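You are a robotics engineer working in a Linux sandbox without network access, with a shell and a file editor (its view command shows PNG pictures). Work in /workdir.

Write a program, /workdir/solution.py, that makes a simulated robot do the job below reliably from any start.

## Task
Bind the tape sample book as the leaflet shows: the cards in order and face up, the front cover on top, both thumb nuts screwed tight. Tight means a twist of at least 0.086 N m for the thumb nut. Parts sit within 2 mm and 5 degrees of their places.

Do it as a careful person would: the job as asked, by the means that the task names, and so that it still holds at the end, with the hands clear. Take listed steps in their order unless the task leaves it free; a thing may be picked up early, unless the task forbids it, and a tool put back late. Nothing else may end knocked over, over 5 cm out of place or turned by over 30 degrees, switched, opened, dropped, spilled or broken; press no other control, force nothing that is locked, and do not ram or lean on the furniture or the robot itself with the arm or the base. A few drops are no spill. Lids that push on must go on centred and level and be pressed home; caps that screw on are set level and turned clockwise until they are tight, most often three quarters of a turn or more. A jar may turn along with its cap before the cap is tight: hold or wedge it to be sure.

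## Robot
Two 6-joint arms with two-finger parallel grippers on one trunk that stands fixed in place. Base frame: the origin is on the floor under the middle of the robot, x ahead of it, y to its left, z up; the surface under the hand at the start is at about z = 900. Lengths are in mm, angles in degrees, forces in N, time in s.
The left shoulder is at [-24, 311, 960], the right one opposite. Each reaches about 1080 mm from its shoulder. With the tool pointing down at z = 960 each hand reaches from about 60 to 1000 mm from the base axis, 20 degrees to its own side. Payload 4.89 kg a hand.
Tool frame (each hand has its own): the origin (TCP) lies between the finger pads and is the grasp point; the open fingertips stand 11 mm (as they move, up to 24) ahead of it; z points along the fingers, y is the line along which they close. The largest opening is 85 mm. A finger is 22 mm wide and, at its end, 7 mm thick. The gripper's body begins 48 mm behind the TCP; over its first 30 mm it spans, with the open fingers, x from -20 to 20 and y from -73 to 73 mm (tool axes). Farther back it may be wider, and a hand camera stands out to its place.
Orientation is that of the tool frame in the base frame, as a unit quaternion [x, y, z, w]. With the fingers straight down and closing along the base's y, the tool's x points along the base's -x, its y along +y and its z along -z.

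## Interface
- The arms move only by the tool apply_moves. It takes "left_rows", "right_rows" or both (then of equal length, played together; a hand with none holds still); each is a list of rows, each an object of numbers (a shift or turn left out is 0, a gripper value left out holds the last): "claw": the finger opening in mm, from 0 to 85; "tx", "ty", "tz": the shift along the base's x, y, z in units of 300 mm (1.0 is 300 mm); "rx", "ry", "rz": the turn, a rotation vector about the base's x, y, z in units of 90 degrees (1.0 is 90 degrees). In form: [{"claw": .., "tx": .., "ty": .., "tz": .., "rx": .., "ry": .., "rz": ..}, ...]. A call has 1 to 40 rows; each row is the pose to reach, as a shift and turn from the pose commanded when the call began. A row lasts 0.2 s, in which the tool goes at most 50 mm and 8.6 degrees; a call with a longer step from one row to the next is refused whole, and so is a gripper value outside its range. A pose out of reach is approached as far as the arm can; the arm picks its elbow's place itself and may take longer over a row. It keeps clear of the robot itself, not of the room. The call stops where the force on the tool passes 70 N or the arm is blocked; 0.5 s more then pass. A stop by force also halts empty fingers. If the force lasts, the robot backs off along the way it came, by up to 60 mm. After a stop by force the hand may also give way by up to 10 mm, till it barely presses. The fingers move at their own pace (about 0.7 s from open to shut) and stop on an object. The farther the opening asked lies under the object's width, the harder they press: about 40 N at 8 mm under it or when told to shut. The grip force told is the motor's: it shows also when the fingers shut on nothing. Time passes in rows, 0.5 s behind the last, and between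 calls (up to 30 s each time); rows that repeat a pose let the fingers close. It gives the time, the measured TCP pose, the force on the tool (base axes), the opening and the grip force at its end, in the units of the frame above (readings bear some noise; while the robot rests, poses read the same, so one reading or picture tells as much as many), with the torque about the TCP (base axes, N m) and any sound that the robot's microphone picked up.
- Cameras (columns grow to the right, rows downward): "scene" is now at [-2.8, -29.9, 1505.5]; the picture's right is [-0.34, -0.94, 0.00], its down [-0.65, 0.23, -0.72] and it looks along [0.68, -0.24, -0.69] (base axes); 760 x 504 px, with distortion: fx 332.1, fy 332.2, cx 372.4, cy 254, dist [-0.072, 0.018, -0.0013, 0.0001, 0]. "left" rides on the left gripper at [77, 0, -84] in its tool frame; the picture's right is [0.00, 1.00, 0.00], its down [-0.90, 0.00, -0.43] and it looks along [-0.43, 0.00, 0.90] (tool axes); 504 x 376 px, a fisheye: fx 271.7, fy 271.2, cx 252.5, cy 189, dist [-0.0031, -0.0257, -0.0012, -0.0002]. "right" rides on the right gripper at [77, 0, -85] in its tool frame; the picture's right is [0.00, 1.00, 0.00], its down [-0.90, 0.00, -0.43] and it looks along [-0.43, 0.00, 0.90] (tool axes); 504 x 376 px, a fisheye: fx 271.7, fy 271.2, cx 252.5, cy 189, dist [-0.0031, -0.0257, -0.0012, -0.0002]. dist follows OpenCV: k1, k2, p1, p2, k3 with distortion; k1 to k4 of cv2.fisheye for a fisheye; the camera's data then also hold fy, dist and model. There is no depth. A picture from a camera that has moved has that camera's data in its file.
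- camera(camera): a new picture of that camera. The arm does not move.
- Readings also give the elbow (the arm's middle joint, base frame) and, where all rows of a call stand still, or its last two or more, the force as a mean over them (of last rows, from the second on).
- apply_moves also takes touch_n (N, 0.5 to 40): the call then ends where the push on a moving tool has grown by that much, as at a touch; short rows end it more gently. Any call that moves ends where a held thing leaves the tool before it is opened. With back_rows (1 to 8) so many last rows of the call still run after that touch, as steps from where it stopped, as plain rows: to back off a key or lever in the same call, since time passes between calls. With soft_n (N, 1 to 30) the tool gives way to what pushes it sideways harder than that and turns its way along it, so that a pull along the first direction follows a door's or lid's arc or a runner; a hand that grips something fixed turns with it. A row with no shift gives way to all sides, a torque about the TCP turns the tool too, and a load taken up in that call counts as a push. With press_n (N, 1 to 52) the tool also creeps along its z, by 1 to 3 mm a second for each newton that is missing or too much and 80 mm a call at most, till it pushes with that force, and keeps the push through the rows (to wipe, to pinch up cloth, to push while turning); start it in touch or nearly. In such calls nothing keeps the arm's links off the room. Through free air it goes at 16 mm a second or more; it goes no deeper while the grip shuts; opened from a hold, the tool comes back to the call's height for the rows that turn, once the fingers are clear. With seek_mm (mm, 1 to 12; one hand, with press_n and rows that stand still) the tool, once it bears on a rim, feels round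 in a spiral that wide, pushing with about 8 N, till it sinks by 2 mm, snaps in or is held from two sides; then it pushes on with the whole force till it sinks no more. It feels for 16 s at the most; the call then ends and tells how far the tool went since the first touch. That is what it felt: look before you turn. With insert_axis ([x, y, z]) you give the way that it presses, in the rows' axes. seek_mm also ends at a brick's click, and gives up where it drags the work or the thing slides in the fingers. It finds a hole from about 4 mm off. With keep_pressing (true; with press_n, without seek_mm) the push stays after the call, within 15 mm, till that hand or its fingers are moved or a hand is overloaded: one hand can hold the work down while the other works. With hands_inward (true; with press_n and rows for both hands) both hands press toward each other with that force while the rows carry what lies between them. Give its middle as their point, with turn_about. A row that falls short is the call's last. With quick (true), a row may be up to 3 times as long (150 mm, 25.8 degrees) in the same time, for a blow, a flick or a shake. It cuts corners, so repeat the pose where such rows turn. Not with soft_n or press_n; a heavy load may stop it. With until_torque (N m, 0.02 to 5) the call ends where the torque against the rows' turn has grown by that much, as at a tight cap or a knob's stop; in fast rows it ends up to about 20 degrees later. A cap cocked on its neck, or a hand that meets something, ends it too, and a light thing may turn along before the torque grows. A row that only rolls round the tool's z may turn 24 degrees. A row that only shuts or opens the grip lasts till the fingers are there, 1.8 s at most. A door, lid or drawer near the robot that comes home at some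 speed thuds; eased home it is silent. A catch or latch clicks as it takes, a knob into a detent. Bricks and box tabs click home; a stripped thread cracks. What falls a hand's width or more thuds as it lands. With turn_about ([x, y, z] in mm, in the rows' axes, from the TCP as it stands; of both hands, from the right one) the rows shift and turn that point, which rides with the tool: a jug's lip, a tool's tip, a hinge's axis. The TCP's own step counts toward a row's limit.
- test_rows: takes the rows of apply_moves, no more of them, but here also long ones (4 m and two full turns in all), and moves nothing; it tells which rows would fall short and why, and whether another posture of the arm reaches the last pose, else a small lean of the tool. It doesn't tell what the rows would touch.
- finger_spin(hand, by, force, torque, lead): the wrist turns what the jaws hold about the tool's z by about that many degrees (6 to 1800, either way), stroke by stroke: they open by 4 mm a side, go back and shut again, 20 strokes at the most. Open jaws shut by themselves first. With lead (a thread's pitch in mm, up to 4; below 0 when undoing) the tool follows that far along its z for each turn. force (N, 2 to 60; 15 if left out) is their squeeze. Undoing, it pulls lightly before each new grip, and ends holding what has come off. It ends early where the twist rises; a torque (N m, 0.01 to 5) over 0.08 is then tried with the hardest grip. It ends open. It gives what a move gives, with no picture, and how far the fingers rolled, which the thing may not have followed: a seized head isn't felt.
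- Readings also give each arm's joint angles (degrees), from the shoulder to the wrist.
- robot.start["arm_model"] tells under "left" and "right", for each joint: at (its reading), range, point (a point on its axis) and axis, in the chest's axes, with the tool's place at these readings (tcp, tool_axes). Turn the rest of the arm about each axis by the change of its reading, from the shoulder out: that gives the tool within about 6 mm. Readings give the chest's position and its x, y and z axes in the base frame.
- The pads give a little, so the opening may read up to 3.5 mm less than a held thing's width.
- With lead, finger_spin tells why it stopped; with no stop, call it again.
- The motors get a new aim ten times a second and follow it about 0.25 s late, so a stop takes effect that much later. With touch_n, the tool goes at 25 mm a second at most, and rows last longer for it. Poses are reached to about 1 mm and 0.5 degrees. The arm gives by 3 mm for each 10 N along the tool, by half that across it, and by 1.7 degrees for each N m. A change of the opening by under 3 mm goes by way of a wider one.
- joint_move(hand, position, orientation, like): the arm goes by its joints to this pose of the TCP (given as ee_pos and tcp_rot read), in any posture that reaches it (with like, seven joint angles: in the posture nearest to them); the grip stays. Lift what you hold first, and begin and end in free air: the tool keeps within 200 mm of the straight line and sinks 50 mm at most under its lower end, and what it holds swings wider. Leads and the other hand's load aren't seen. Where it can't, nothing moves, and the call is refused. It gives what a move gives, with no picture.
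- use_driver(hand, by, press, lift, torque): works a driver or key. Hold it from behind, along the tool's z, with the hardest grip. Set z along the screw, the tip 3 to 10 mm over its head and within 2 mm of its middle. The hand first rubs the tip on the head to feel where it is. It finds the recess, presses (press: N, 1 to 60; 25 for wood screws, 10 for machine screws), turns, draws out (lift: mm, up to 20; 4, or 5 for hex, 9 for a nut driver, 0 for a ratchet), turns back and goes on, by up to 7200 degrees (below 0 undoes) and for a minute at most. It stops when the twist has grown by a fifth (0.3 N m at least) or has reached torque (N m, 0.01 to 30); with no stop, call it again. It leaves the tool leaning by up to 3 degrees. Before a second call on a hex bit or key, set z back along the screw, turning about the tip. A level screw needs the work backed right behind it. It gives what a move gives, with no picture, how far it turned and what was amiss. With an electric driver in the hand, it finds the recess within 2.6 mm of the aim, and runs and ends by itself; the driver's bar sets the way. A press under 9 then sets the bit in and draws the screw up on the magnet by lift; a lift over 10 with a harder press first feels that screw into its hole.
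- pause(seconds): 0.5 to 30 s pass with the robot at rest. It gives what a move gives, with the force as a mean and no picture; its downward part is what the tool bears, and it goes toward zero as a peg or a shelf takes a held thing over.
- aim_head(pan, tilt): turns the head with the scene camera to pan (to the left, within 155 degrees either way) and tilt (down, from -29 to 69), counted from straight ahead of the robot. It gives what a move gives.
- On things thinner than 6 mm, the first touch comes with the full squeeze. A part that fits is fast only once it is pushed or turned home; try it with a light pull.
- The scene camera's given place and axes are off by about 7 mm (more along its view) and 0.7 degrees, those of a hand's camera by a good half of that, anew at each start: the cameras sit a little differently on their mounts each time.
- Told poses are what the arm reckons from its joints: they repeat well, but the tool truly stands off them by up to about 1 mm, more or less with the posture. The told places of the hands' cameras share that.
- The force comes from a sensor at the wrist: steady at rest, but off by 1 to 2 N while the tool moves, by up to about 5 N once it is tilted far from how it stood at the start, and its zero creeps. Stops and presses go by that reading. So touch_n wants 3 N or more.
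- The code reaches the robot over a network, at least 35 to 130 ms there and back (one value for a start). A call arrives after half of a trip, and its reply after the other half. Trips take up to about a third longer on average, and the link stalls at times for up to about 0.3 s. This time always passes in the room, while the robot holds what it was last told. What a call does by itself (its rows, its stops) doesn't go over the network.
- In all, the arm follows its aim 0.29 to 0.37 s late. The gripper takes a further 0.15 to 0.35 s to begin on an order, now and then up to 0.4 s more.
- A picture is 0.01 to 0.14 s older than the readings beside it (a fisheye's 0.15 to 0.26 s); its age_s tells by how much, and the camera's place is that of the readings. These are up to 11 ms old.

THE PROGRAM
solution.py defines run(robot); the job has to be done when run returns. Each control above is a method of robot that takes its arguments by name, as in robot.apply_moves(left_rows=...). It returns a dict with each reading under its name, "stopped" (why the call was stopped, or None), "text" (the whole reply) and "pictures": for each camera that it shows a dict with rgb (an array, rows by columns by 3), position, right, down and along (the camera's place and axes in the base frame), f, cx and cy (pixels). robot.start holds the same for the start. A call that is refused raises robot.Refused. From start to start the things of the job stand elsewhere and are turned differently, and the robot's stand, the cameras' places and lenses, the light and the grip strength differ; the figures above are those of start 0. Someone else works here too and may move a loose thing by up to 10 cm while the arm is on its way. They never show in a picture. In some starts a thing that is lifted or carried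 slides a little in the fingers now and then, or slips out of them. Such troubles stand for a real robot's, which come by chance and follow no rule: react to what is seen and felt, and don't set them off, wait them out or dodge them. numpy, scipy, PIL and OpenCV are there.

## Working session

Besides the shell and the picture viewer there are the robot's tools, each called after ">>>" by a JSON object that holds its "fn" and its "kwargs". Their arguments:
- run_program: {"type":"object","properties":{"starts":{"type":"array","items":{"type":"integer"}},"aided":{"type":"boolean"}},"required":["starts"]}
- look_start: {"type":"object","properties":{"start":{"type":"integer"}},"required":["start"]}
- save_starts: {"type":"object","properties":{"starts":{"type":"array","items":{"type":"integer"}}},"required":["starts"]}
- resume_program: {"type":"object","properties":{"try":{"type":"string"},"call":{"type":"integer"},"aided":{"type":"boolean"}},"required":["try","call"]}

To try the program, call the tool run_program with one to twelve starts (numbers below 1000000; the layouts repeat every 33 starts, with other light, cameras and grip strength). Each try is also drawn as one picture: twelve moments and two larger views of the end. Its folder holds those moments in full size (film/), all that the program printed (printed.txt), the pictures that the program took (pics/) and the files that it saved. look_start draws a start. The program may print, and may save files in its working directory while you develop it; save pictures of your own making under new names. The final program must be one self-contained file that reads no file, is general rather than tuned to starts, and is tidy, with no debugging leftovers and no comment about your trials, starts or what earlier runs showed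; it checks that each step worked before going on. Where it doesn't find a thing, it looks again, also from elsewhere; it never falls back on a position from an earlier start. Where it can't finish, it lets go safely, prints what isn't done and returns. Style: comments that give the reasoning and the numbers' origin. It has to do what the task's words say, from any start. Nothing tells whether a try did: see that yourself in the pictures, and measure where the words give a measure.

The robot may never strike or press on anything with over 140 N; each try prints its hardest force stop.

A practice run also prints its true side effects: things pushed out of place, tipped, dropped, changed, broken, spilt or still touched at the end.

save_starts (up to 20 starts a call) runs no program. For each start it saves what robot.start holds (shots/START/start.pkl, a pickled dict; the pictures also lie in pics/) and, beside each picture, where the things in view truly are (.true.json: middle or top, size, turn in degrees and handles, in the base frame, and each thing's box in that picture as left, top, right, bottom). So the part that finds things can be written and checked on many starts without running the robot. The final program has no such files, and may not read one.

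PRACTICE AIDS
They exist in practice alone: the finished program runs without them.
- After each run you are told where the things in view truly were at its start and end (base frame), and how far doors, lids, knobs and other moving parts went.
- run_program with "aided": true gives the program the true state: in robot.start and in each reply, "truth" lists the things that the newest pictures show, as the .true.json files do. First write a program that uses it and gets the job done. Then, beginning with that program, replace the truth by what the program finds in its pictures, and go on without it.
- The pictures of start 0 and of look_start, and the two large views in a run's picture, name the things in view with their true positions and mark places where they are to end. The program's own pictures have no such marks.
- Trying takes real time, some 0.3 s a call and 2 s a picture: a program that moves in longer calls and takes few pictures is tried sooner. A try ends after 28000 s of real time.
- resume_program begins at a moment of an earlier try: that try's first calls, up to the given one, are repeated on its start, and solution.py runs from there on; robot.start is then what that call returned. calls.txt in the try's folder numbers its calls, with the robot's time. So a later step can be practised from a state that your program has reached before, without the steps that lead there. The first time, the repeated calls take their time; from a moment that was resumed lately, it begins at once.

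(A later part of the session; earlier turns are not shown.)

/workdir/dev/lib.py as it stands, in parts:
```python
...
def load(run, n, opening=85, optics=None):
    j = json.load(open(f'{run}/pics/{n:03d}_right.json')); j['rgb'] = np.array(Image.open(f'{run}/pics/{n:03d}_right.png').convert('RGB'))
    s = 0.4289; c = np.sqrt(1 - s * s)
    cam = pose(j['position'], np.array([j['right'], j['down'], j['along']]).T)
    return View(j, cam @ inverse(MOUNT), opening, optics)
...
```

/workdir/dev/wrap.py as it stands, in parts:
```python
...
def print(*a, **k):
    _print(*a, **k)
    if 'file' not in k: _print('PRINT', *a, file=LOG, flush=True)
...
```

```bash
cd /workdir; for s in 3 32; do echo == $s; grep -B9 -A6 -m1 "PRINT Trouble: the left" runs/020_start$s/log.txt | cut -c1-200; done; grep -B8 -A3 "PRINT Trouble: the nut has slid" runs/020_start3/log.txt | cut -c1-170;  grep -B8 -A3 "isn't a nut" runs/020_start2[47]/log.txt | cut -c22-190
```

```text
== 3
      Fit settled front [ 686.02 -270.61  929.76] yaw -76.63 tilt 1.02 share 0.72 [16, 17, 28, 39]
394 t880 R apply travel<sight_nut<nut_on<tighten [749.9, -218.2, 983.2] F [-0.8, 0.6, -0.6] Mz 0.0 w 85.2 j 5.6 5.8  
395 t881 R apply travel<sight_nut<nut_on<tighten [756.1, -217.9, 976.4] F [-0.8, 0.3, -0.8] Mz 0.0 w 85.2 j 5.6 5.7  
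396 camera look<sight_nut<nut_on<tighten 112
      NutFit sight_nut [ 691.47 -218.96  930.5 ] share 1.00 True
397 t882 R apply move<travel<straddle<tighten [755.9, -217.8, 978.3] F [-0.8, 0.2, -0.7] Mz 0.01 w 85.2 j 5.6 5.7  
398 t884 R apply travel<straddle<tighten<_p [691.4, -218.9, 976.1] F [-0.7, 0.3, 0.1] Mz 0.0 w 32.0 j 6.0 20.9  
399 t886 R apply lower<straddle<tighten<_p [691.8, -218.7, 958.4] F [-0.4, 0.1, 0.1] Mz 0.02 w 32.0 j 6.0 21.0  
400 t890 L apply move<hold_book<tighten<_p [540.4, -162.5, 1092.4] F [-0.5, 2.3, -1.8] Mz -0.13 w 0.0 j 46.0 91.3  
PRINT Trouble: the left arm fell short
401 t891 R pause rest<let_go<_p [691.8, -218.7, 958.4] F [-0.8, 0.0, -0.6] Mz 0.01 w 32.0 j 6.0 21.0  
402 t892 L apply move<rise<lift_left_hand<let_go [540.8, -162.7, 1093.5] F [-0.6, 2.1, -1.6] Mz -0.12 w 0.0 j 45.9 91.2  
PRINT Trouble: the left arm fell short
403 t893 R pause rest<let_go<_p [691.8, -218.7, 958.5] F [-1.2, 0.1, -0.2] Mz 0.01 w 32.0 j 6.0 21.0  
404 t894 L apply move<rise<lift_left_hand<let_go [540.8, -162.7, 1093.4] F [-0.6, 2.2, -1.8] Mz -0.13 w 0.0 j 45.9 91.2  
PRINT Trouble: the left arm fell short
== 32
364 t986 R apply travel<sight_nut<nut_on<tighten [662.7, -343.7, 975.9] F [-0.2, -0.3, 0.3] Mz 0.02 w 85.2 j -5.6 -5.3  
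365 camera look<sight_nut<nut_on<tighten 88
      NutFit sight_nut [ 597.4  -344.03  930.5 ] share 1.00 True
366 t987 R apply move<travel<straddle<tighten [662.7, -343.6, 979.1] F [-0.1, -0.1, -0.1] Mz 0.0 w 85.2 j -5.6 -5.3  
367 t992 R apply travel<straddle<tighten<_p [597.7, -344.3, 978.6] F [0.0, -0.1, 0.2] Mz 0.02 w 32.4 j -6.3 -96.1  
368 t993 R apply travel<straddle<tighten<_p [597.6, -344.3, 976.2] F [-0.1, -0.2, 0.2] Mz 0.02 w 32.4 j -6.3 -96.1  
369 t996 R apply lower<straddle<tighten<_p [597.6, -344.7, 958.1] F [-0.1, -0.4, 0.2] Mz 0.02 w 32.4 j -6.3 -96.1  
370 t1000 L apply move<hold_book<tighten<_p [422.1, -372.9, 1079.0] F [-2.1, 0.9, 1.5] Mz -0.08 w 0.0 j 64.1 83.2  
371 t1001 L apply move<hold_book<tighten<_p [422.5, -372.4, 1079.1] F [-2.0, 0.6, 1.8] Mz -0.05 w 0.0 j 64.0 83.1  
PRINT Trouble: the left arm fell short
372 t1003 R pause rest<let_go<_p [597.5, -344.7, 958.2] F [-0.1, -0.2, -0.4] Mz 0.02 w 32.4 j -6.3 -96.1  
373 t1004 L apply move<rise<lift_left_hand<let_go [422.6, -372.5, 1085.2] F [-2.3, 0.4, 1.4] Mz -0.04 w 0.0 j 64.0 83.1  
374 t1005 L apply move<lift_left_hand<let_go<_p [422.6, -372.5, 1085.2] F [-2.3, 0.5, 1.5] Mz -0.04 w 0.0 j 64.0 83.1  
PRINT Trouble: the left arm fell short
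375 t1006 R pause rest<let_go<_p [597.6, -344.6, 958.2] F [-0.2, -0.1, -0.1] Mz 0.02 w 32.4 j -6.3 -96.1  
376 t1007 L apply move<rise<lift_left_hand<let_go [422.6, -372.5, 1085.2] F [-2.1, 0.1, 1.6] Mz -0.02 w 0.0 j 64.0 83.1  
332 t656 R apply set_claw<close_on<pick_nut<start_nut [591.0, -234.0, 928.5] F [-0.1, 0.3, -0.1] Mz -0.01 w 17.2 j 5.6 5.5  
333 t658 R apply move<travel<seat_nut<start_nut [591.9, -234.3, 980.1] F [-0.9, 0.6, -0.4] Mz -0.01 w 17.2 j 5.5 5.5  
334 t662 R apply travel<seat_nut<start_nut<_p [711.8, -317.2, 996.7] F [-0.3, 0.5, -0.5] Mz 0.0 w 17.2 j -2.8 -92.6  
335 t664 R apply travel<seat_nut<start_nut<_p [711.3, -316.9, 991.6] F [-0.7, 0.2, -0.3] Mz 0.0 w 17.2 j -2.8 -92.5  
336 camera look<seat_nut<start_nut<_p 98
      TRUE thumb nut [710.0, -317.0, 966.0] -103.0 0
      Fit check_book front [ 682.88 -272.79  929.18] yaw -75.55 tilt 0.08 share 0.76 [21, 0, 11, 24]
      NutFit seat_nut [ 711.23 -319.01  963.18] share 1.00 True
PRINT Trouble: the nut has slid in the fingers
337 t665 R pause rest<let_go<_p [711.3, -316.9, 991.6] F [-0.7, 0.5, -0.5] Mz 0.01 w 17.2 j -2.8 -92.5  
338 t670 R apply travel<put_down<let_go<_p [590.9, -233.9, 995.8] F [-0.1, 0.5, -0.3] Mz 0.01 w 17.2 j 5.5 5.5  
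339 t672 R apply travel<put_down<let_go<_p [591.3, -233.8, 948.6] F [0.0, 0.3, -0.4] Mz 0.01 w 17.2 j 5.5 5.4  
txt-390 camera look<survey<pick_nut<start_nut 117
txt-391 t777 R apply travel<sight_nut<pick_nut<start_nut [824.4, -269.8, 965.7] F [0.2, 0.0, 0.6] Mz 0.0 w 84.8 j 1.3 1.2  
txt-392 camera look<sight_nut<pick_nut<start_nut 118
txt-      NutFit sight_nut [ 762.55 -268.68  900.  ] share 1.00 True
txt-393 t778 R apply move<travel<close_on<pick_nut [824.5, -269.8, 978.7] F [0.7, -0.3, 0.2] Mz -0.02 w 84.8 j 1.3 1.2  
txt-394 t780 R apply travel<close_on<pick_nut<start_nut [762.6, -268.4, 944.5] F [0.8, -0.2, 0.9] Mz 0.0 w 32.1 j 1.4 1.3  
txt-395 t782 R apply lower<close_on<pick_nut<start_nut [762.5, -268.5, 928.4] F [0.9, -0.2, 0.9] Mz 0.0 w 32.1 j 1.4 1.3  
txt-396 t784 R apply set_claw<close_on<pick_nut<start_nut [762.5, -268.5, 928.4] F [0.5, -0.4, 0.5] Mz 0.01 w 9.9 j 1.4 1.3  
txt:PRINT Trouble: the fingers closed to 9.9 mm, which isn't a nut
txt-397 t785 R pause rest<let_go<_p [762.6, -268.5, 928.4] F [0.8, -0.1, 0.9] Mz 0.0 w 9.9 j 1.4 1.3  
txt-398 t787 R apply set_claw<let_go<_p [762.6, -268.5, 928.4] F [0.7, -0.2, 0.7] Mz 0.0 w 23.9 j 1.4 1.3  
txt-399 t788 R apply move<rise<let_go<_p [762.7, -268.7, 979.1] F [0.0, -0.1, 0.3] Mz -0.03 w 23.9 j 1.4 1.3  

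txt-297 camera look<survey<pick_nut<start_nut 92
txt-298 t683 R apply travel<sight_nut<pick_nut<start_nut [667.8, -202.5, 966.2] F [-0.7, 0.8, 0.1] Mz 0.01 w 85.3 j 7.8 7.7  
txt-299 camera look<sight_nut<pick_nut<start_nut 93
txt-      NutFit sight_nut [ 604.04 -202.94  900.  ] share 1.00 True
txt-300 t684 R apply move<travel<close_on<pick_nut [667.7, -202.6, 978.7] F [-0.2, 1.2, -0.8] Mz 0.0 w 85.3 j 7.8 7.7  
txt-301 t686 R apply travel<close_on<pick_nut<start_nut [603.7, -202.5, 944.4] F [-0.4, 1.2, -1.2] Mz -0.01 w 32.3 j 8.5 8.4  
txt-302 t688 R apply lower<close_on<pick_nut<start_nut [603.8, -202.6, 928.0] F [-0.1, 1.7, -0.6] Mz -0.01 w 32.3 j 8.5 8.4  
txt-303 t690 R apply set_claw<close_on<pick_nut<start_nut [603.9, -202.6, 927.9] F [0.1, 1.0, -0.8] Mz -0.01 w 8.8 j 8.5 8.4  
txt:PRINT Trouble: the fingers closed to 8.8 mm, which isn't a nut
txt-304 t691 R pause rest<let_go<_p [603.9, -202.6, 927.9] F [-0.1, 0.9, -0.7] Mz 0.0 w 8.8 j 8.5 8.4  
txt-305 t693 R apply set_claw<let_go<_p [603.9, -202.6, 927.9] F [-0.1, 1.0, -0.8] Mz -0.01 w 22.9 j 8.5 8.4  
txt-306 t695 R apply move<rise<let_go<_p [604.3, -202.9, 980.1] F [-0.4, 1.2, -0.8] Mz 0.0 w 22.9 j 8.4 8.4  
```

```bash
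cd /workdir; awk '/STEP tighten 1/,0' runs/020_start2/log.txt | grep "spin\|measure_twist\|PRINT\|press<\|close_look front\|NutFit" | grep -v "set_claw\|pause" | cut -c1-190 | sed 's/<tighten<_p//; s/the twist at the wrist rose to the torque asked for//' | awk 'NR<=48'; cat > /tmp/a.py <<'E'
exec(open('/workdir/dev/lib.py').read())
S = pickle.load(open('shots/0/start.pkl','rb'))
for side in ('left','right'):
    m = S['arm_model'][side]
    print(side, m if not isinstance(m, dict) else {k: v for k, v in m.items()})
E
python3 /tmp/a.py
```

```text
      Fit close_look front [ 655.07 -316.09  928.65] yaw 138.34 tilt 0.19 share 0.80 [22, 18, 33, 38]
      Fit close_look front [ 655.21 -315.64  928.88] yaw 138.36 tilt 0.36 share 0.82 [22, 18, 33, 40]
      Fit close_look front [ 654.85 -318.14  928.71] yaw 167.69 tilt 0.41 share 0.80 [22, 18, 30, 40]
      Fit close_look front [ 654.88 -318.34  929.1 ] yaw 167.72 tilt 0.14 share 0.81 [22, 19, 30, 41]
      NutFit sight_nut [ 602.45 -324.08  930.5 ] share 0.98 True
355 t868 L apply press<hold_book [715.3, -305.3, 954.9] F [-1.9, 0.0, 15.5] Mz 0.07 w 0.0 j 33.3 -114.8  
356 t876 R finge spin [602.8, -324.5, 958.8] F [-0.1, -0.1, -0.6] Mz 0.0 w 26.4 j -4.1 25.7  [('fingers rolled', 120.0), ('strokes', 2)]
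358 t888 R finge spin [602.1, -323.2, 958.2] F [-0.2, -0.3, -0.2] Mz 0.0 w 26.4 j -4.0 26.1  [('fingers rolled', 120.0), ('strokes', 2)]
360 t908 R finge spin [602.0, -324.0, 957.3] F [-0.1, 0.1, 0.6] Mz 0.0 w 26.4 j -4.0 25.6 STOP  [('fingers rolled', 79.0), ('str
364 t916 R apply measure_twist [602.4, -324.2, 957.9] F [1.6, -0.3, 0.3] Mz 0.1 w 17.5 j -4.0 -93.1  
365 t917 R apply measure_twist [602.2, -323.9, 957.9] F [0.8, -0.7, 0.3] Mz 0.12 w 17.5 j -4.0 -92.1  
366 t918 R apply measure_twist [602.3, -324.0, 957.9] F [-3.0, 0.0, 0.1] Mz 0.11 w 17.5 j -4.0 -91.2  
367 t919 R apply measure_twist [602.3, -324.2, 957.9] F [-3.3, 0.1, -0.2] Mz 0.12 w 17.3 j -4.1 -90.0  
368 t920 R apply measure_twist [602.3, -324.1, 957.9] F [1.0, 0.1, -0.3] Mz 0.12 w 17.3 j -4.1 -89.2  
369 t921 R apply measure_twist [602.3, -324.0, 958.2] F [1.3, -0.5, -0.1] Mz 0.08 w 17.3 j -4.1 -88.0  
370 t922 R apply measure_twist [602.3, -324.1, 958.0] F [-2.4, 0.1, 0.3] Mz 0.13 w 17.3 j -4.1 -87.3  
PRINT Nut 2 bears a twist of 0.13 N m.
      Fit close_look front [ 655.18 -318.26  928.79] yaw 167.64 tilt 0.16 share 0.80 [22, 18, 30, 41]
      NutFit sight_nut [ 602.76 -324.2   930.5 ] share 1.00 True
395 t971 L apply press<hold_book [715.7, -304.8, 955.0] F [-1.3, -0.4, 14.9] Mz -0.06 w 0.0 j 33.3 -114.7  
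396 t983 R finge spin [601.5, -324.1, 959.0] F [0.1, -0.1, 0.2] Mz 0.0 w 26.4 j -4.0 -81.1 STOP  [('fingers rolled', 1.0), ('str
400 t988 R apply measure_twist [602.5, -323.9, 957.2] F [-2.3, 1.1, 0.6] Mz 0.16 w 17.5 j -4.1 -93.3  
401 t990 R apply measure_twist [602.6, -324.1, 957.6] F [-3.4, 0.7, 0.3] Mz 0.15 w 17.5 j -4.1 -92.3  
402 t990 R apply measure_twist [602.6, -324.3, 957.4] F [-3.1, -0.1, 0.4] Mz 0.16 w 17.5 j -4.1 -91.0  
403 t992 R apply measure_twist [602.5, -323.9, 958.2] F [-3.9, 0.0, 1.2] Mz 0.09 w 17.5 j -4.0 -89.8  
404 t993 R apply measure_twist [602.5, -324.1, 958.2] F [-3.2, 0.7, 0.7] Mz 0.13 w 17.5 j -4.1 -89.1  
405 t994 R apply measure_twist [602.5, -324.3, 958.3] F [-3.3, 0.4, 0.6] Mz 0.12 w 17.5 j -4.1 -88.0  
406 t995 R apply measure_twist [602.3, -324.3, 957.8] F [-5.7, 1.0, -0.1] Mz 0.11 w 17.5 j -4.2 -87.0  
PRINT Nut 2 bears a twist of 0.11 N m.
      Fit close_look front [ 655.49 -317.28  928.74] yaw 167.07 tilt 0.11 share 0.80 [22, 18, 30, 41]
      NutFit sight_nut [ 602.95 -322.72  930.5 ] share 0.97 True
431 t1044 L apply press<hold_book [716.2, -305.0, 955.1] F [-1.7, -0.8, 14.8] Mz 0.03 w 0.0 j 33.2 -115.5  
432 t1056 R finge spin [602.3, -321.9, 959.2] F [-0.1, -0.3, 0.0] Mz 0.0 w 26.4 j -3.9 -81.4 STOP  [('fingers rolled', 12.0), ('
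436 t1061 R apply measure_twist [602.7, -323.1, 957.6] F [-2.4, 0.8, 0.5] Mz 0.16 w 17.5 j -4.0 -93.5  
437 t1062 R apply measure_twist [602.7, -323.3, 957.6] F [-2.7, 0.4, 0.3] Mz 0.14 w 17.5 j -4.1 -92.2  
438 t1063 R apply measure_twist [603.0, -322.7, 957.5] F [-4.1, -0.7, 0.3] Mz 0.13 w 17.5 j -4.0 -91.3  
439 t1064 R apply measure_twist [602.8, -322.8, 957.5] F [-2.9, 0.5, 0.5] Mz 0.12 w 17.5 j -3.9 -89.8  
440 t1065 R apply measure_twist [602.8, -323.0, 957.5] F [-2.3, 0.9, 0.1] Mz 0.12 w 17.5 j -3.9 -89.0  
441 t1066 R apply measure_twist [602.8, -323.1, 957.5] F [-2.9, 1.0, 0.7] Mz 0.12 w 17.3 j -4.0 -87.8  
442 t1067 R apply measure_twist [602.8, -322.7, 957.5] F [-4.4, -0.3, -0.3] Mz 0.14 w 17.3 j -3.9 -86.9  
PRINT Nut 2 bears a twist of 0.10 N m.
      Fit close_look front [ 655.7  -316.6   928.67] yaw 166.28 tilt 0.75 share 0.81 [22, 18, 30, 42]
      NutFit sight_nut [ 602.97 -320.85  930.5 ] share 1.00 True
467 t1116 L apply press<hold_book [716.4, -305.0, 955.0] F [-1.6, -0.7, 14.2] Mz 0.02 w 0.0 j 33.1 -116.7  
468 t1129 R finge spin [602.3, -320.7, 959.3] F [0.4, 0.2, 0.0] Mz 0.0 w 26.4 j -3.6 -81.9 STOP  [('fingers rolled', 1.0), ('str
472 t1134 R apply measure_twist [603.0, -320.6, 957.8] F [-3.1, 1.0, 2.1] Mz 0.15 w 17.5 j -3.8 -93.0  
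473 t1135 R apply measure_twist [603.1, -320.8, 957.8] F [-2.7, 0.8, 2.0] Mz 0.13 w 17.5 j -3.8 -91.7  
474 t1136 R apply measure_twist [603.0, -320.9, 957.8] F [-2.5, 0.8, 2.1] Mz 0.09 w 17.5 j -3.7 -90.7  
left {'at': [37.51, 3.58, 0.0, 80.45, 84.04, 89.99, 37.48], 'range': [[-170.0, 170.0], [-95.0, 112.0], [0.0, 0.0], [2.0, 164.0], [-66.0, 273.0], [-170.0, 170.0], [-175.0, 175.0]], 'point': [[60.0, 420.0, 0.0], [-24.0, 310.5, 0.0], [-24.0, 310.5, 0.0], [76.8, 398.3, 424.2], [386.0, 160.9, 465.0], [308.7, 60.2, 465.0], [388.1, -0.7, 365.0]], 'axis': [[0.0, 0.0, -1.0], [0.6089, 0.7933, 0.0], [0.0, 0.0, 0.0], [0.6089, 0.7933, 0.0], [-0.6089, -0.7933, 0.0], [0.7933, -0.6089, 0.0002], [-0.0001, 0.0002, 1.0]], 'slides': [False, False, False, False, False, False, False], 'tcp': [388.1, -0.8, 222.9], 'tool_axes': [[-1.0, 0.0004, -0.0001], [0.0004, 1.0, -0.0002], [0.0001, -0.0002, -1.0]]}
right {'at': [-18.6, -4.33, 0.0, 87.09, 82.78, 90.01, -18.57], 'range': [[-170.0, 170.0], [-95.0, 112.0], [0.0, 0.0], [2.0, 164.0], [-66.0, 273.0], [-170.0, 170.0], [-175.0, 175.0]], 'point': [[60.0, -420.0, 0.0], [104.0, -289.2, 0.0], [104.0, -289.2, 0.0], [31.8, -403.1, 423.8], [400.4, -527.2, 473.2], [440.9, -406.8, 473.2], [535.7, -438.7, 373.2]], 'axis': [[0.0, 0.0, 1.0], [0.319, 0.9478, 0.0], [0.0, 0.0, 0.0], [0.319, 0.9478, 0.0], [-0.319, -0.9478, 0.0], [-0.9478, 0.319, -0.0003], [0.0003, -0.0002, -1.0]], 'slides': [False, False, False, False, False, False, False], 'tcp': [535.8, -438.8, 231.2], 'tool_axes': [[-1.0, 0.0006, -0.0003], [0.0006, 1.0, -0.0002], [0.0003, -0.0002, -1.0]]}
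```

View /workdir/runs/020_start32/film.png

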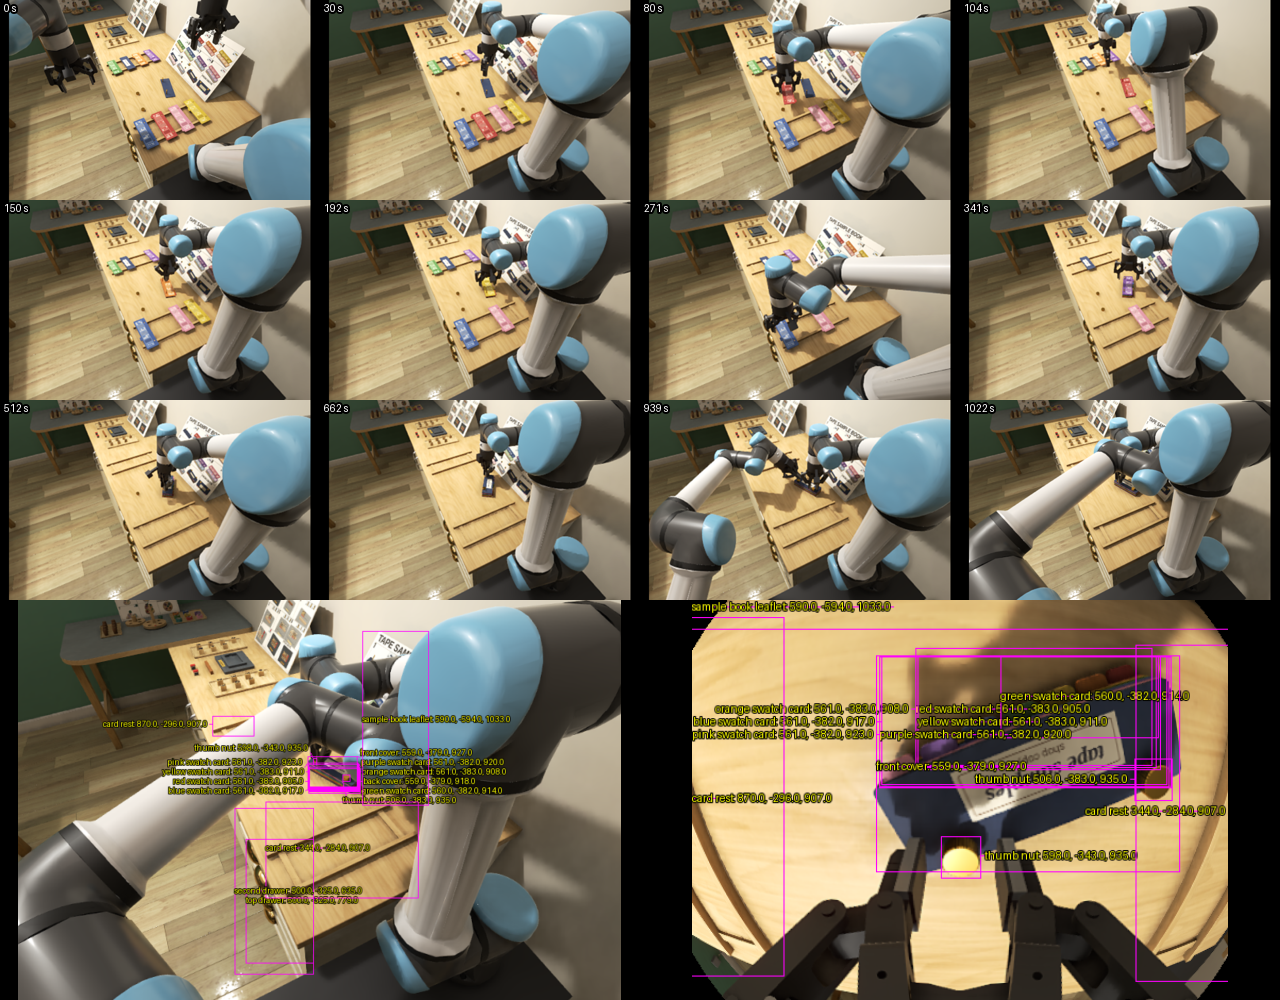

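```bash
cd /workdir; cat > /tmp/a.py <<'E'
import pickle, glob, numpy as np, re
for s in (1,2,3,5,7,8,24,25,27,29,30,32):
    R = pickle.load(open(f'/workdir/runs/020_start{s}/views.pkl','rb')); out=[]
    for d in R:
        if d['who'].startswith('look<transfer') or d['who'].startswith('look<seat_nut') or d['who'].startswith('look<thread'):
            p=np.array(d['p'])
            c=[t for t in d['truth'] if 'centre' in t and np.linalg.norm(np.array(t['centre'])-p)<32 and t['name'].split()[0] not in ('back',)]
            c=sorted(c,key=lambda t:-t['centre'][2])[:1]
            for t in c: out.append('%s%s%.0f/%d'%(t['name'][0] if d['who'][5:8]!='thr' else '', '' if d['who'][5:8]!='thr' else '>', p[2]-t['centre'][2], t['tilt']))
    print(s, ' '.join(out)[:420])
E
python3 /tmp/a.py; grep -A12 "put_down" runs/020_start7/log.txt | grep "TRUE\|put_down\|close_on" | cut -c1-150 | head -30
```

```text
1 r17/0 >17/0 >17/0
2 r16/0 >15/0 >16/0 o16/0 >17/0 >17/0 y16/0 >16/0 >16/0 >16/0 g14/0 >14/0 >15/1 b17/0 >17/1 >17/1 p16/0 >16/0 >17/0 p17/0 >17/0 >17/0 f16/0 >16/1 >17/1 t22/0 t22/0
3 r18/1 >17/1 >17/1 o16/1 >16/0 >16/0 y21/1 >21/1 >21/1 g15/0 >16/0 >15/0 b16/0 >16/0 >16/0 p17/0 >16/0 >16/0 p19/1 >20/0 >19/0 f16/0 >16/1 >16/1 t22/1 t26/0 t23/0
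5 r19/1 >19/0 >20/0 o19/0 >20/0 >19/0 y15/3 >15/4 >16/4 >15/4 >16/4 >15/4 >15/4 >15/4 >15/4 >15/5 >15/5 >15/4 >15/5 y15/4 >16/4 >15/4 >15/4 >15/4 >16/3 >15/4 >16/4 >15/4 >16/4 >15/4 >15/4 y15/3 >15/5 >15/5 >15/4 >15/4 >15/4 >15/5 >15/5 >16/4 >15/5 >15/5 >16/4 >15/3 >15/3 y14/3 >15/3 >15/4 >15/3 >15/3 g15/1 >16/0 >15/0 b16/1 >17/1 >16/1 p17/0 >17/0 >17/0 p16/0 >16/0 >16/0 f16/0 >16/0 >16/1
7 r16/0 >17/0 >16/0 o17/0 >17/0 >17/0 y17/3 >16/1 >16/1 g14/0 >14/2 >14/2 b19/0 >19/1 >19/1 p16/0 >16/0 >16/0 p22/4 >22/0 >22/1 >22/1 f16/0 >16/1 >16/1 t22/1 t22/0 t22/0 t24/0 t22/0 t23/0 t22/0 t22/0 t21/0
8 r17/0 >16/1 >16/1 o20/0 >20/0
24 r17/0 >16/0 >16/0 o17/0 >17/0 >17/0 y17/1 >17/1 >17/1 b17/0 >16/1 >17/1 p16/0 >16/0 >16/0 >17/0 p17/1 >17/0 >17/0 f16/0 >16/1 >16/1 t22/0 t22/0 t23/0 t22/0 t23/1 t22/0 t22/0 t23/0 t22/0
25 r16/0 >17/1 >16/1
27 r16/0 >16/0 >16/0 o17/1 >17/0 >17/0 y16/3 >16/3 >16/3 g15/1 >16/1 >16/1 b17/0 >17/1 >16/0 p17/1 >16/1 >16/1 p16/1 >16/1 >16/1 f16/1 >16/1 >16/1 t22/0 t23/0
29 r16/0 >16/0 >16/0
30 r17/0 r16/0 r16/0 r17/0 r16/0 r16/1 r17/0 r17/1 r17/0
32 r16/0 >16/1 >16/1 o17/0 >17/1 >17/1 y17/0 >17/0 >17/0 g15/0 >15/0 >15/0 b16/1 >16/1 >16/1 p17/0 >17/0 >17/0 p16/0 >16/0 >16/0 f16/0 >16/1 >16/1 t22/0 t22/1
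198 t300 R apply travel<put_down<let_go<_p [506.5, -318.3, 996.3] F [0.1, 0.4, 0.3] Mz 0.0 w 9.4 j -4.1 -28.0 STOP stopped in row 20 (right hand): the
199 t305 R apply lower<put_down<let_go<_p [506.9, -318.4, 957.5] F [0.7, 0.0, 0.8] Mz 0.01 w 9.4 j -4.2 -28.1  
200 t308 R apply lower<put_down<let_go<_p [505.9, -318.0, 936.1] F [0.6, 0.5, 0.5] Mz -0.01 w 9.4 j -4.1 -28.1 STOP stopped in row 13 (right hand): th
201 t309 R apply lower<put_down<let_go<_p [506.0, -318.1, 936.1] F [0.6, 0.2, 1.1] Mz 0.01 w 9.4 j -4.1 -28.1 STOP stopped in row 3 (right hand): the 
      TRUE thumb nut [508.0, -320.0, 906.0] -27.0 0
227 t352 R apply travel<put_down<let_go<_p [508.6, -319.7, 995.9] F [0.1, 0.2, 0.1] Mz 0.01 w 17.6 j -4.4 -28.9  
228 t355 R apply travel<put_down<let_go<_p [508.7, -320.4, 948.5] F [0.2, 0.1, 0.6] Mz 0.02 w 17.6 j -4.4 -4.5  
229 t358 R apply lower<put_down<let_go<_p [509.0, -320.1, 928.8] F [0.2, 0.3, 1.8] Mz 0.0 w 17.6 j -4.4 -4.5 STOP stopped in row 14 (right hand): the 
230 t359 R apply lower<put_down<let_go<_p [508.9, -320.1, 928.8] F [0.3, 0.2, 1.0] Mz 0.0 w 17.6 j -4.4 -4.5 STOP stopped in row 4 (right hand): the f
256 t399 R apply travel<put_down<let_go<_p [633.9, -313.7, 996.1] F [0.6, -0.2, 0.6] Mz -0.01 w 17.6 j -2.7 -13.2  
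257 t401 R apply travel<put_down<let_go<_p [633.7, -313.6, 949.0] F [0.0, 0.2, 0.8] Mz 0.01 w 17.6 j -2.7 -2.6  
258 t405 R apply lower<put_down<let_go<_p [633.9, -313.8, 928.7] F [0.4, 0.1, 1.1] Mz 0.03 w 17.6 j -2.7 -2.6 STOP stopped in row 13 (right hand): the
259 t406 R apply lower<put_down<let_go<_p [633.8, -313.8, 928.7] F [-0.1, 0.1, 1.6] Mz 0.03 w 17.6 j -2.7 -2.6 STOP stopped in row 4 (right hand): the
285 t446 R apply travel<put_down<let_go<_p [634.1, -313.9, 996.1] F [0.2, 0.3, 0.2] Mz 0.0 w 17.2 j -2.7 -13.2  
286 t448 R apply travel<put_down<let_go<_p [633.7, -314.1, 948.4] F [0.4, 0.1, 0.8] Mz 0.0 w 17.2 j -2.9 -3.0  
287 t451 R apply lower<put_down<let_go<_p [634.1, -314.3, 931.0] F [0.4, 0.2, 1.5] Mz 0.01 w 17.2 j -2.9 -3.0 STOP stopped in row 11 (right hand): the
288 t452 R apply lower<put_down<let_go<_p [634.0, -314.3, 931.0] F [0.2, 0.2, 1.4] Mz 0.0 w 17.2 j -2.9 -3.0 STOP stopped in row 3 (right hand): the f
314 t492 R apply travel<put_down<let_go<_p [633.5, -314.7, 996.6] F [0.4, -0.1, 0.8] Mz -0.02 w 9.4 j -2.8 -34.4 STOP stopped in row 18 (right hand): 
315 t497 R apply lower<put_down<let_go<_p [633.7, -314.8, 958.9] F [0.1, 0.3, 0.7] Mz 0.0 w 9.4 j -2.8 -34.4  
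316 t500 R apply lower<put_down<let_go<_p [633.8, -315.0, 939.7] F [0.7, -0.1, 1.0] Mz 0.0 w 9.4 j -2.8 -34.5 STOP stopped in row 12 (right hand): the
317 t501 R apply lower<put_down<let_go<_p [633.6, -315.1, 939.5] F [0.6, -0.3, 1.8] Mz 0.01 w 9.4 j -2.8 -34.5 STOP stopped in row 4 (right hand): the
      TRUE thumb nut [634.0, -316.0, 909.0] -124.0 50
343 t543 R apply travel<put_down<let_go<_p [509.1, -319.6, 996.1] F [0.6, -0.1, 0.6] Mz 0.0 w 17.6 j -4.3 -23.0  
344 t545 R apply travel<put_down<let_go<_p [509.4, -319.7, 948.6] F [0.6, 0.0, 0.7] Mz 0.0 w 17.6 j -4.3 -4.3  
345 t549 R apply lower<put_down<let_go<_p [509.7, -319.7, 928.4] F [0.5, 0.5, 1.9] Mz 0.01 w 17.6 j -4.3 -4.3 STOP stopped in row 14 (right hand): the
346 t550 R apply lower<put_down<let_go<_p [509.6, -319.7, 928.4] F [0.8, 0.4, 1.3] Mz 0.01 w 17.6 j -4.3 -4.3 STOP stopped in row 4 (right hand): the 
372 t591 R apply travel<put_down<let_go<_p [509.4, -320.0, 996.0] F [0.5, 0.2, 0.8] Mz 0.0 w 17.6 j -4.5 -28.7  
373 t594 R apply travel<put_down<let_go<_p [509.7, -320.2, 948.5] F [0.8, -0.2, 0.5] Mz 0.0 w 17.6 j -4.4 -4.4  
374 t597 R apply lower<put_down<let_go<_p [510.2, -320.1, 928.4] F [0.6, -0.2, 1.5] Mz -0.01 w 17.6 j -4.4 -4.4 STOP stopped in row 14 (right hand): t
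375 t598 R apply lower<put_down<let_go<_p [509.9, -319.9, 928.4] F [0.3, -0.2, 0.9] Mz -0.01 w 17.6 j -4.4 -4.4 STOP stopped in row 3 (right hand): th
```

```bash
cd /workdir; for r in 013 014 015 016 017; do echo "== $r"; tail -12 runs/${r}_start0/printed.txt | cut -c1-200; done 2>/dev/null | head -70; awk '/STEP tighten 0/,0' runs/020_start27/log.txt | grep "spin\|measure_twist\|PRINT\|close_look front" | grep -v "set_claw\|pause" | sed 's/<tighten<_p//; s/the twist at the wrist rose to the torque asked for//; s/R apply measure_twist//' | cut -c1-140| head -42
```

```text
== 013
== 014
  File "solution.py", line 733, in run
    spin(hand, -400)
    ~~~~^^^^^^^^^^^^
  File "solution.py", line 709, in spin
    r = hand._note(hand.robot.finger_spin(hand='right', by=by, lead=0.8, force=15, **kw))
                   ~~~~~~~~~~~~~~~~~~~~~~^^^^^^^^^^^^^^^^^^^^^^^^^^^^^^^^^^^^^^^^^^^^^^^
           ~~~~~~~~~~~~^^
Refused: the controller broke the call off; the robot may have moved
== 015
== 016
  File "solution.py", line 719, in move
    self.follow(self.way(self.aim, goal, step, swing), claw)
    ~~~~~~~~~~~^^^^^^^^^^^^^^^^^^^^^^^^^^^^^^^^^^^^^^^^^^^^^
  File "solution.py", line 714, in follow
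    stopped = self.play(frames + frames[-1:], claw)
  File "solution.py", line 707, in play
    stopped = self._note(self.robot.apply_moves(**{f"{self.side}_rows": rows}, **options), part[-1])
                         ~~~~~~~~~~~~~~~~~~~~~~^^^^^^^^^^^^^^^^^^^^^^^^^^^^^^^^^^^^^^^^^^
  File "solution.py", line 1440, in call
    v = np.r_[t['centre'], t['yaw'] if t['name'] != 'thumb nut' else 0, t['tilt']]
                           ~^^^^^^^
KeyError: 'yaw'
== 017
  File "solution.py", line 1032, in prepare
    views = self.survey(y)
  File "solution.py", line 961, in survey
    views.append(self.look())
                 ~~~~~~~~~^^
  File "solution.py", line 953, in look
    picture = self.robot.camera(camera="right")["pictures"]["right"]
              ~~~~~~~~~~~~~~~~~^^^^^^^^^^^^^^^^
  File "solution.py", line 1431, in call
    self.views.append(dict(n=self.n, p=r['right_ee_pos'], q=r['right_tcp_rot'], w=r['right_grip_width'], truth=_truth(r), pic={k: v for k, v in p.items() if k != 'rgb'}, who=_who()))
                                       ~^^^^^^^^^^^^^^^^
KeyError: 'right_ee_pos'
      Fit close_look front [ 635.76 -391.4   929.07] yaw 16.59 tilt 1.48 share 0.62 [22, 0, 22, 41]
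      Fit close_look front [ 635.86 -391.05  928.73] yaw 16.60 tilt 0.08 share 0.68 [22, 0, 30, 42]
      Fit close_look front [ 635.84 -391.16  928.29] yaw 16.66 tilt 0.63 share 0.69 [22, 4, 28, 41]
      Fit close_look front [ 634.27 -388.77  929.47] yaw 31.34 tilt 1.68 share 0.78 [22, 15, 29, 42]
      Fit close_look front [ 634.14 -388.56  928.82] yaw 31.40 tilt 1.53 share 0.72 [22, 5, 32, 41]
416 t1036 R finge spin [583.1, -399.5, 957.7] F [0.1, 0.0, 0.0] Mz 0.0 w 26.5 j -12.5 17.2  [('fingers rolled', 120.0), ('strokes', 2)]
418 t1048 R finge spin [582.3, -398.9, 958.8] F [0.0, 1.0, -1.0] Mz -0.02 w 26.5 j -12.6 17.6  [('fingers rolled', 120.0), ('strokes', 2)]
420 t1069 R finge spin [583.8, -400.2, 957.6] F [0.3, 0.7, -1.1] Mz -0.01 w 26.5 j -12.6 16.0 STOP  [('fingers rolled', 76.0), ('strokes', 3
424 t1077  [582.9, -399.1, 958.3] F [0.8, 0.6, 1.0] Mz 0.09 w 17.6 j -12.5 -101.6  
425 t1078  [583.0, -399.1, 958.2] F [1.3, 0.1, 1.2] Mz 0.04 w 17.6 j -12.5 -100.6  
426 t1080  [583.0, -399.2, 958.2] F [0.6, 3.7, 1.2] Mz 0.04 w 17.6 j -12.6 -99.8  
427 t1081  [583.0, -399.3, 958.2] F [0.6, 3.3, 1.3] Mz 0.05 w 17.2 j -12.5 -98.6  
428 t1082  [583.0, -399.2, 958.2] F [0.4, 1.0, 1.1] Mz 0.1 w 17.2 j -12.5 -97.7  
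429 t1083  [583.0, -399.4, 958.2] F [0.5, 3.7, 0.4] Mz 0.1 w 17.2 j -12.6 -96.4  
430 t1084  [583.0, -399.4, 958.2] F [0.5, 0.5, 0.9] Mz 0.09 w 17.2 j -12.6 -95.6  
PRINT Nut 1 bears a twist of 0.11 N m.
      Fit close_look front [ 634.25 -388.52  928.56] yaw 31.29 tilt 2.24 share 0.76 [22, 10, 32, 41]
457 t1158 R finge spin [582.9, -399.7, 958.2] F [-0.3, 0.8, -1.3] Mz -0.02 w 26.5 j -12.6 -89.8 STOP  [('fingers rolled', 0.0), ('strokes', 
461 t1164  [582.9, -400.1, 957.6] F [0.6, 0.3, -1.2] Mz 0.13 w 17.6 j -12.7 -101.9  
462 t1165  [582.8, -399.9, 957.5] F [0.7, 1.0, -1.9] Mz 0.11 w 17.6 j -12.6 -100.5  
463 t1166  [582.9, -399.4, 957.6] F [0.8, 0.9, -1.7] Mz 0.12 w 17.6 j -12.6 -99.7  
464 t1167  [582.8, -399.5, 957.8] F [3.3, 2.4, -1.0] Mz 0.08 w 17.6 j -12.7 -98.6  
465 t1168  [582.7, -399.7, 957.7] F [3.2, 3.2, -0.5] Mz 0.08 w 17.6 j -12.7 -97.8  
466 t1169  [582.8, -399.6, 957.7] F [2.7, 2.8, -0.2] Mz 0.04 w 17.6 j -12.7 -96.5  
467 t1170  [582.8, -399.6, 957.9] F [3.3, 3.2, -1.2] Mz 0.05 w 17.2 j -12.6 -95.4  
PRINT Nut 1 bears a twist of 0.07 N m.
      Fit close_look front [ 634.15 -388.4   929.06] yaw 30.73 tilt 0.68 share 0.72 [22, 4, 32, 41]
494 t1243 R finge spin [581.7, -398.5, 958.7] F [-0.9, 0.9, -1.1] Mz -0.02 w 26.5 j -12.4 -86.9 STOP  [('fingers rolled', 0.0), ('strokes', 
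498 t1248  [583.0, -398.7, 957.9] F [-2.3, -1.2, 1.1] Mz 0.14 w 17.6 j -12.4 -101.5  
499 t1249  [582.9, -398.8, 957.9] F [-3.4, 1.1, 1.8] Mz 0.16 w 17.6 j -12.7 -101.1  
500 t1250  [583.0, -399.0, 957.9] F [-3.7, 1.6, 1.3] Mz 0.15 w 17.6 j -12.7 -99.9  
501 t1252  [582.9, -398.8, 957.9] F [-5.9, -0.4, -0.3] Mz 0.03 w 17.6 j -12.5 -98.3  
502 t1253  [582.9, -398.9, 957.8] F [-3.9, 1.8, 1.0] Mz 0.12 w 17.6 j -12.5 -97.6  
503 t1254  [583.0, -398.7, 957.8] F [-4.5, -0.4, -1.3] Mz 0.1 w 17.6 j -12.4 -96.3  
504 t1255  [582.9, -398.8, 957.8] F [-2.3, 2.4, -1.2] Mz 0.04 w 17.6 j -12.5 -95.5  
PRINT Nut 1 bears a twist of 0.06 N m.
      Fit close_look front [ 634.45 -387.61  928.4 ] yaw 30.54 tilt 2.75 share 0.75 [22, 9, 32, 41]
531 t1327 R finge spin [582.4, -397.4, 958.6] F [-0.2, 0.9, -0.7] Mz -0.02 w 26.5 j -12.3 -85.4 STOP  [('fingers rolled', 16.0), ('strokes',
535 t1333  [583.0, -398.2, 958.5] F [-2.7, 2.7, 1.0] Mz 0.17 w 17.6 j -12.6 -101.8  
PRINT Nut 1 bears a twist of 0.18 N m.
      Fit close_look front [ 634.22 -387.8   928.76] yaw 30.46 tilt 0.12 share 0.72 [22, 5, 32, 41]
562 t1401 R finge spin [668.8, -347.2, 958.9] F [-0.5, 0.8, -1.4] Mz -0.03 w 26.5 j -5.7 24.3  [('fingers rolled', 120.0), ('strokes', 2)]
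```

```bash
cd /workdir; ls runs/01[0-4]_start0/ | grep -v film | tr '\n' ' '; grep -l "crack" runs/*/log.txt runs/*/printed.txt 2>/dev/null; for r in 011 012 013; do echo == $r; wc -l runs/${r}_start0/*.txt; done
```

```text
runs/010_start0/: D.pkl calls.txt pics printed.txt solution.py  runs/011_start0/: D.pkl calls.txt log.txt pics printed.txt solution.py  runs/012_start0/: D.pkl calls.txt log.txt pics printed.txt solution.py  runs/013_start0/: D.pkl calls.txt log.txt pics printed.txt solution.py  runs/014_start0/: D.pkl calls.txt log.txt pics printed.txt solution.py == 011
  250 runs/011_start0/calls.txt
   62 runs/011_start0/log.txt
    0 runs/011_start0/printed.txt
  312 total
== 012
  420 runs/012_start0/calls.txt
   39 runs/012_start0/log.txt
    0 runs/012_start0/printed.txt
  459 total
== 013
 278 runs/013_start0/calls.txt
  33 runs/013_start0/log.txt
   0 runs/013_start0/printed.txt
 311 total
```

```bash
cd /workdir; cut -c1-210 runs/013_start0/log.txt | tail -28; tail -32 runs/013_start0/solution.py; grep "^.*" runs/014_start0/log.txt | cut -c1-250 | tail -12
```

```text
left [595.4, -249.1, 954.7] [ 595.  -249.2  948. ] [-2.2, 0.7, 12.1] [34.5, 42.8, 0.0, 70.6, 135.2, 61.7, -50.4] None
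    held [('back ', [640.0, -268.0, 918.0], 179.0, 0), ('thumb', [690.0, -286.0, 935.0], -30.0, 0)]
spin t389 [688.9, -286.6, 954.9] tip 930.7 F [0.1, -0.7, -0.3] Mz 0.02 w 26.5 0.1 j6 19.8 t the wrist rose to the torque asked for 
, tilt: [-19.8, 43.6]
fingers rolled: 20.0
strokes: 2
stopped: the twist at the wrist rose to the torque asked for [2.7, 2.7, 11.7]
    spin [('back ', [641.0, -268.0, 918.0], 178.0, 0), ('thumb', [691.0, -287.0, 935.0], -50.0, 0)]
spin t401 [688.6, -287.0, 955.0] tip 930.6 F [0.3, -1.9, -0.3] Mz 0.08 w 26.5 0.0 j6 20.5 t the wrist rose to the torque asked for 
, tilt: [-19.8, 43.6]
fingers rolled: 1.0
strokes: 2
stopped: the twist at the wrist rose to the torque asked for [1.2, 3.4, 11.1]
    spin [('back ', [641.0, -269.0, 918.0], 177.0, 0), ('thumb', [690.0, -288.0, 935.0], -52.0, 0)]
more twist 0.720 t407 [687.8, -288.8, 955.1] tip 930.2 F [-1.1, -5.6, 0.0] Mz 0.71 w 17.6 39.6 j6 23.9  
more twist 1.187 t411 [687.6, -289.8, 955.1] tip 930.0 F [-2.8, -10.6, 0.3] Mz 1.17 w 17.6 39.6 j6 27.6  
    m [('back ', [641.0, -269.0, 918.0], 176.0, 0), ('thumb', [690.0, -290.0, 935.0], -60.0, 0)]
more twist 1.750 t416 [687.4, -291.1, 955.0] tip 929.7 F [-8.0, -15.7, 0.4] Mz 1.74 w 17.6 39.2 j6 31.4  
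more twist 2.163 t420 [687.0, -292.4, 954.9] tip 929.5 F [-9.7, -20.5, -0.5] Mz 2.15 w 17.6 40.1 j6 35.5  
    m [('back ', [642.0, -270.0, 918.0], 173.0, 0), ('thumb', [690.0, -292.0, 935.0], -68.0, 0)]
more twist -0.060 t424 [688.3, -287.5, 955.2] tip 930.6 F [-2.1, -0.2, -0.1] Mz -0.07 w 17.3 39.5 j6 45.8  
more twist -0.037 t429 [688.4, -287.3, 955.2] tip 930.6 F [0.8, -0.9, -0.4] Mz -0.04 w 17.3 40.1 j6 51.0  
    m [('back ', [641.0, -268.0, 918.0], 176.0, 0), ('thumb', [690.0, -288.0, 935.0], -82.0, 0)]
more twist -0.003 t433 [688.5, -287.2, 955.2] tip 930.5 F [1.1, -0.7, -0.2] Mz 0.0 w 17.3 39.9 j6 55.7  
more twist 0.000 t437 [688.6, -287.2, 955.2] tip 930.5 F [1.5, -1.1, -0.2] Mz 0.0 w 17.3 39.5 j6 60.7  
    m [('back ', [641.0, -268.0, 918.0], 176.0, 0), ('thumb', [690.0, -288.0, 935.0], -92.0, 0)]
left [593.6, -250.8, 988.9] [ 595.  -249.2  995. ] [-0.9, 0.5, -0.9] [34.7, 41.1, 0.0, 68.0, 130.4, 62.0, -49.5] None
    end [('back ', [641.0, -268.0, 918.0], 176.0, 0), ('thumb', [689.0, -288.0, 935.0], -92.0, 0)]
    rows = [dict(zip(("tx", "ty", "tz", "rx", "ry", "rz"), (np.r_[d / 300, rv / 90] * min(1, (i + 1) / n)).tolist()), claw=0) for i in range(n + 1)]
    r = hand._note(hand.robot.apply_moves(left_rows=rows, **options))
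    log('left', r['left_ee_pos'], goal[:3, 3].round(1), r['left_ft_force'], r['left_joint angles'], r['stopped'])
def run(robot):
    hand = Hand(robot)
    say(hand, 'start')
    hand.set_claw(28)
    hand.play([hand.tool] * 3)
    hand.move(at_height(hand.tool, 957.5))
    roll(hand, 0 - j6(hand), 23)
    say(hand, 'open')
    axes = turn("x", -35) @ turn("z", -90) @ DOWN
    tool = pose(np.array([595, -254, 929.0]) - 24 * axes[:, 2] - 11 * axes[:, 0], axes)
    left(hand, shifted(tool, x=-80, y=200, z=100))
    left(hand, shifted(tool, z=40))
    left(hand, shifted(tool, z=6))
    left(hand, shifted(tool, z=-7), step=2)
    shot(hand, 'held')
    robot.camera(camera='scene')
    for i in range(2):
        r = hand._note(robot.finger_spin(hand='right', by=720, lead=0.8, force=15, torque=0.15))
        say(hand, 'spin'); log(r['text'].split('head pan')[1], r['left_ft_force'])
        shot(hand, 'spin')
    hand.set_claw(0)
    for i in range(8):
        roll(hand, 5, 2.5, rest=0)
        say(hand, 'more twist %.3f' % twist(hand, 3))
        if i % 2: shot(hand, 'm')
    hand.set_claw(30)
    hand.rise(40)
    left(hand, shifted(tool, z=40))
    shot(hand, 'end')
left [595.0, -248.8, 954.6] [ 595.  -249.2  948. ] [-2.3, 0.5, 10.6] [34.4, 42.7, 0.0, 71.0, 135.7, 61.7, -49.9] None
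spin t390 [690.5, -287.3, 956.5] tip 932.3 F [-0.6, -1.4, -0.7] Mz 0.09 w 26.5 0.1 j6 21.3 t the wrist rose to the torque asked for 
      61.0 3 the twist at the wrist rose to the torque asked for [0.9, 4.7, 11.0]
    spin [('back ', [641.0, -269.0, 918.0], 178.0, 0), ('thumb', [690.0, -288.0, 935.0], -92.0, 0)]
left [592.8, -251.0, 978.3] [ 595.  -249.2  985. ] [-1.0, 1.0, -0.9] [34.7, 41.7, 0.0, 68.6, 131.3, 61.9, -50.2] None
    released [('back ', [641.0, -269.0, 918.0], 178.0, 0), ('thumb', [690.0, -288.0, 935.0], -92.0, 0)]
left [616.9, -268.4, 985.0] [ 617.  -269.2  985. ] [-4.0, 3.3, -1.1] [34.7, 45.3, 0.0, 61.6, 129.0, 61.5, -50.0] None
left [617.4, -269.1, 976.2] [ 617.  -269.2  961. ] [-9.6, 6.8, 23.7] [34.9, 45.4, 0.0, 63.5, 132.8, 62.6, -49.3] None
left [614.7, -268.2, 972.8] [ 617.  -269.2  951. ] [-21.5, 13.1, 58.7] [35.1, 45.2, 0.0, 64.7, 134.5, 63.0, -49.5] None
spin t417 [704.8, -320.3, 950.5] tip 923.2 F [-0.5, -0.8, -0.8] Mz 0.06 w 46.4 0.1 j6 35.0 t the wrist rose to the torque asked for 
      0.0 2 the twist at the wrist rose to the torque asked for [2.3, 6.6, 29.0]
    spin [('back ', [658.0, -286.0, 918.0], 168.0, 0), ('thumb', [703.0, -313.0, 935.0], -105.0, 0)]
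```

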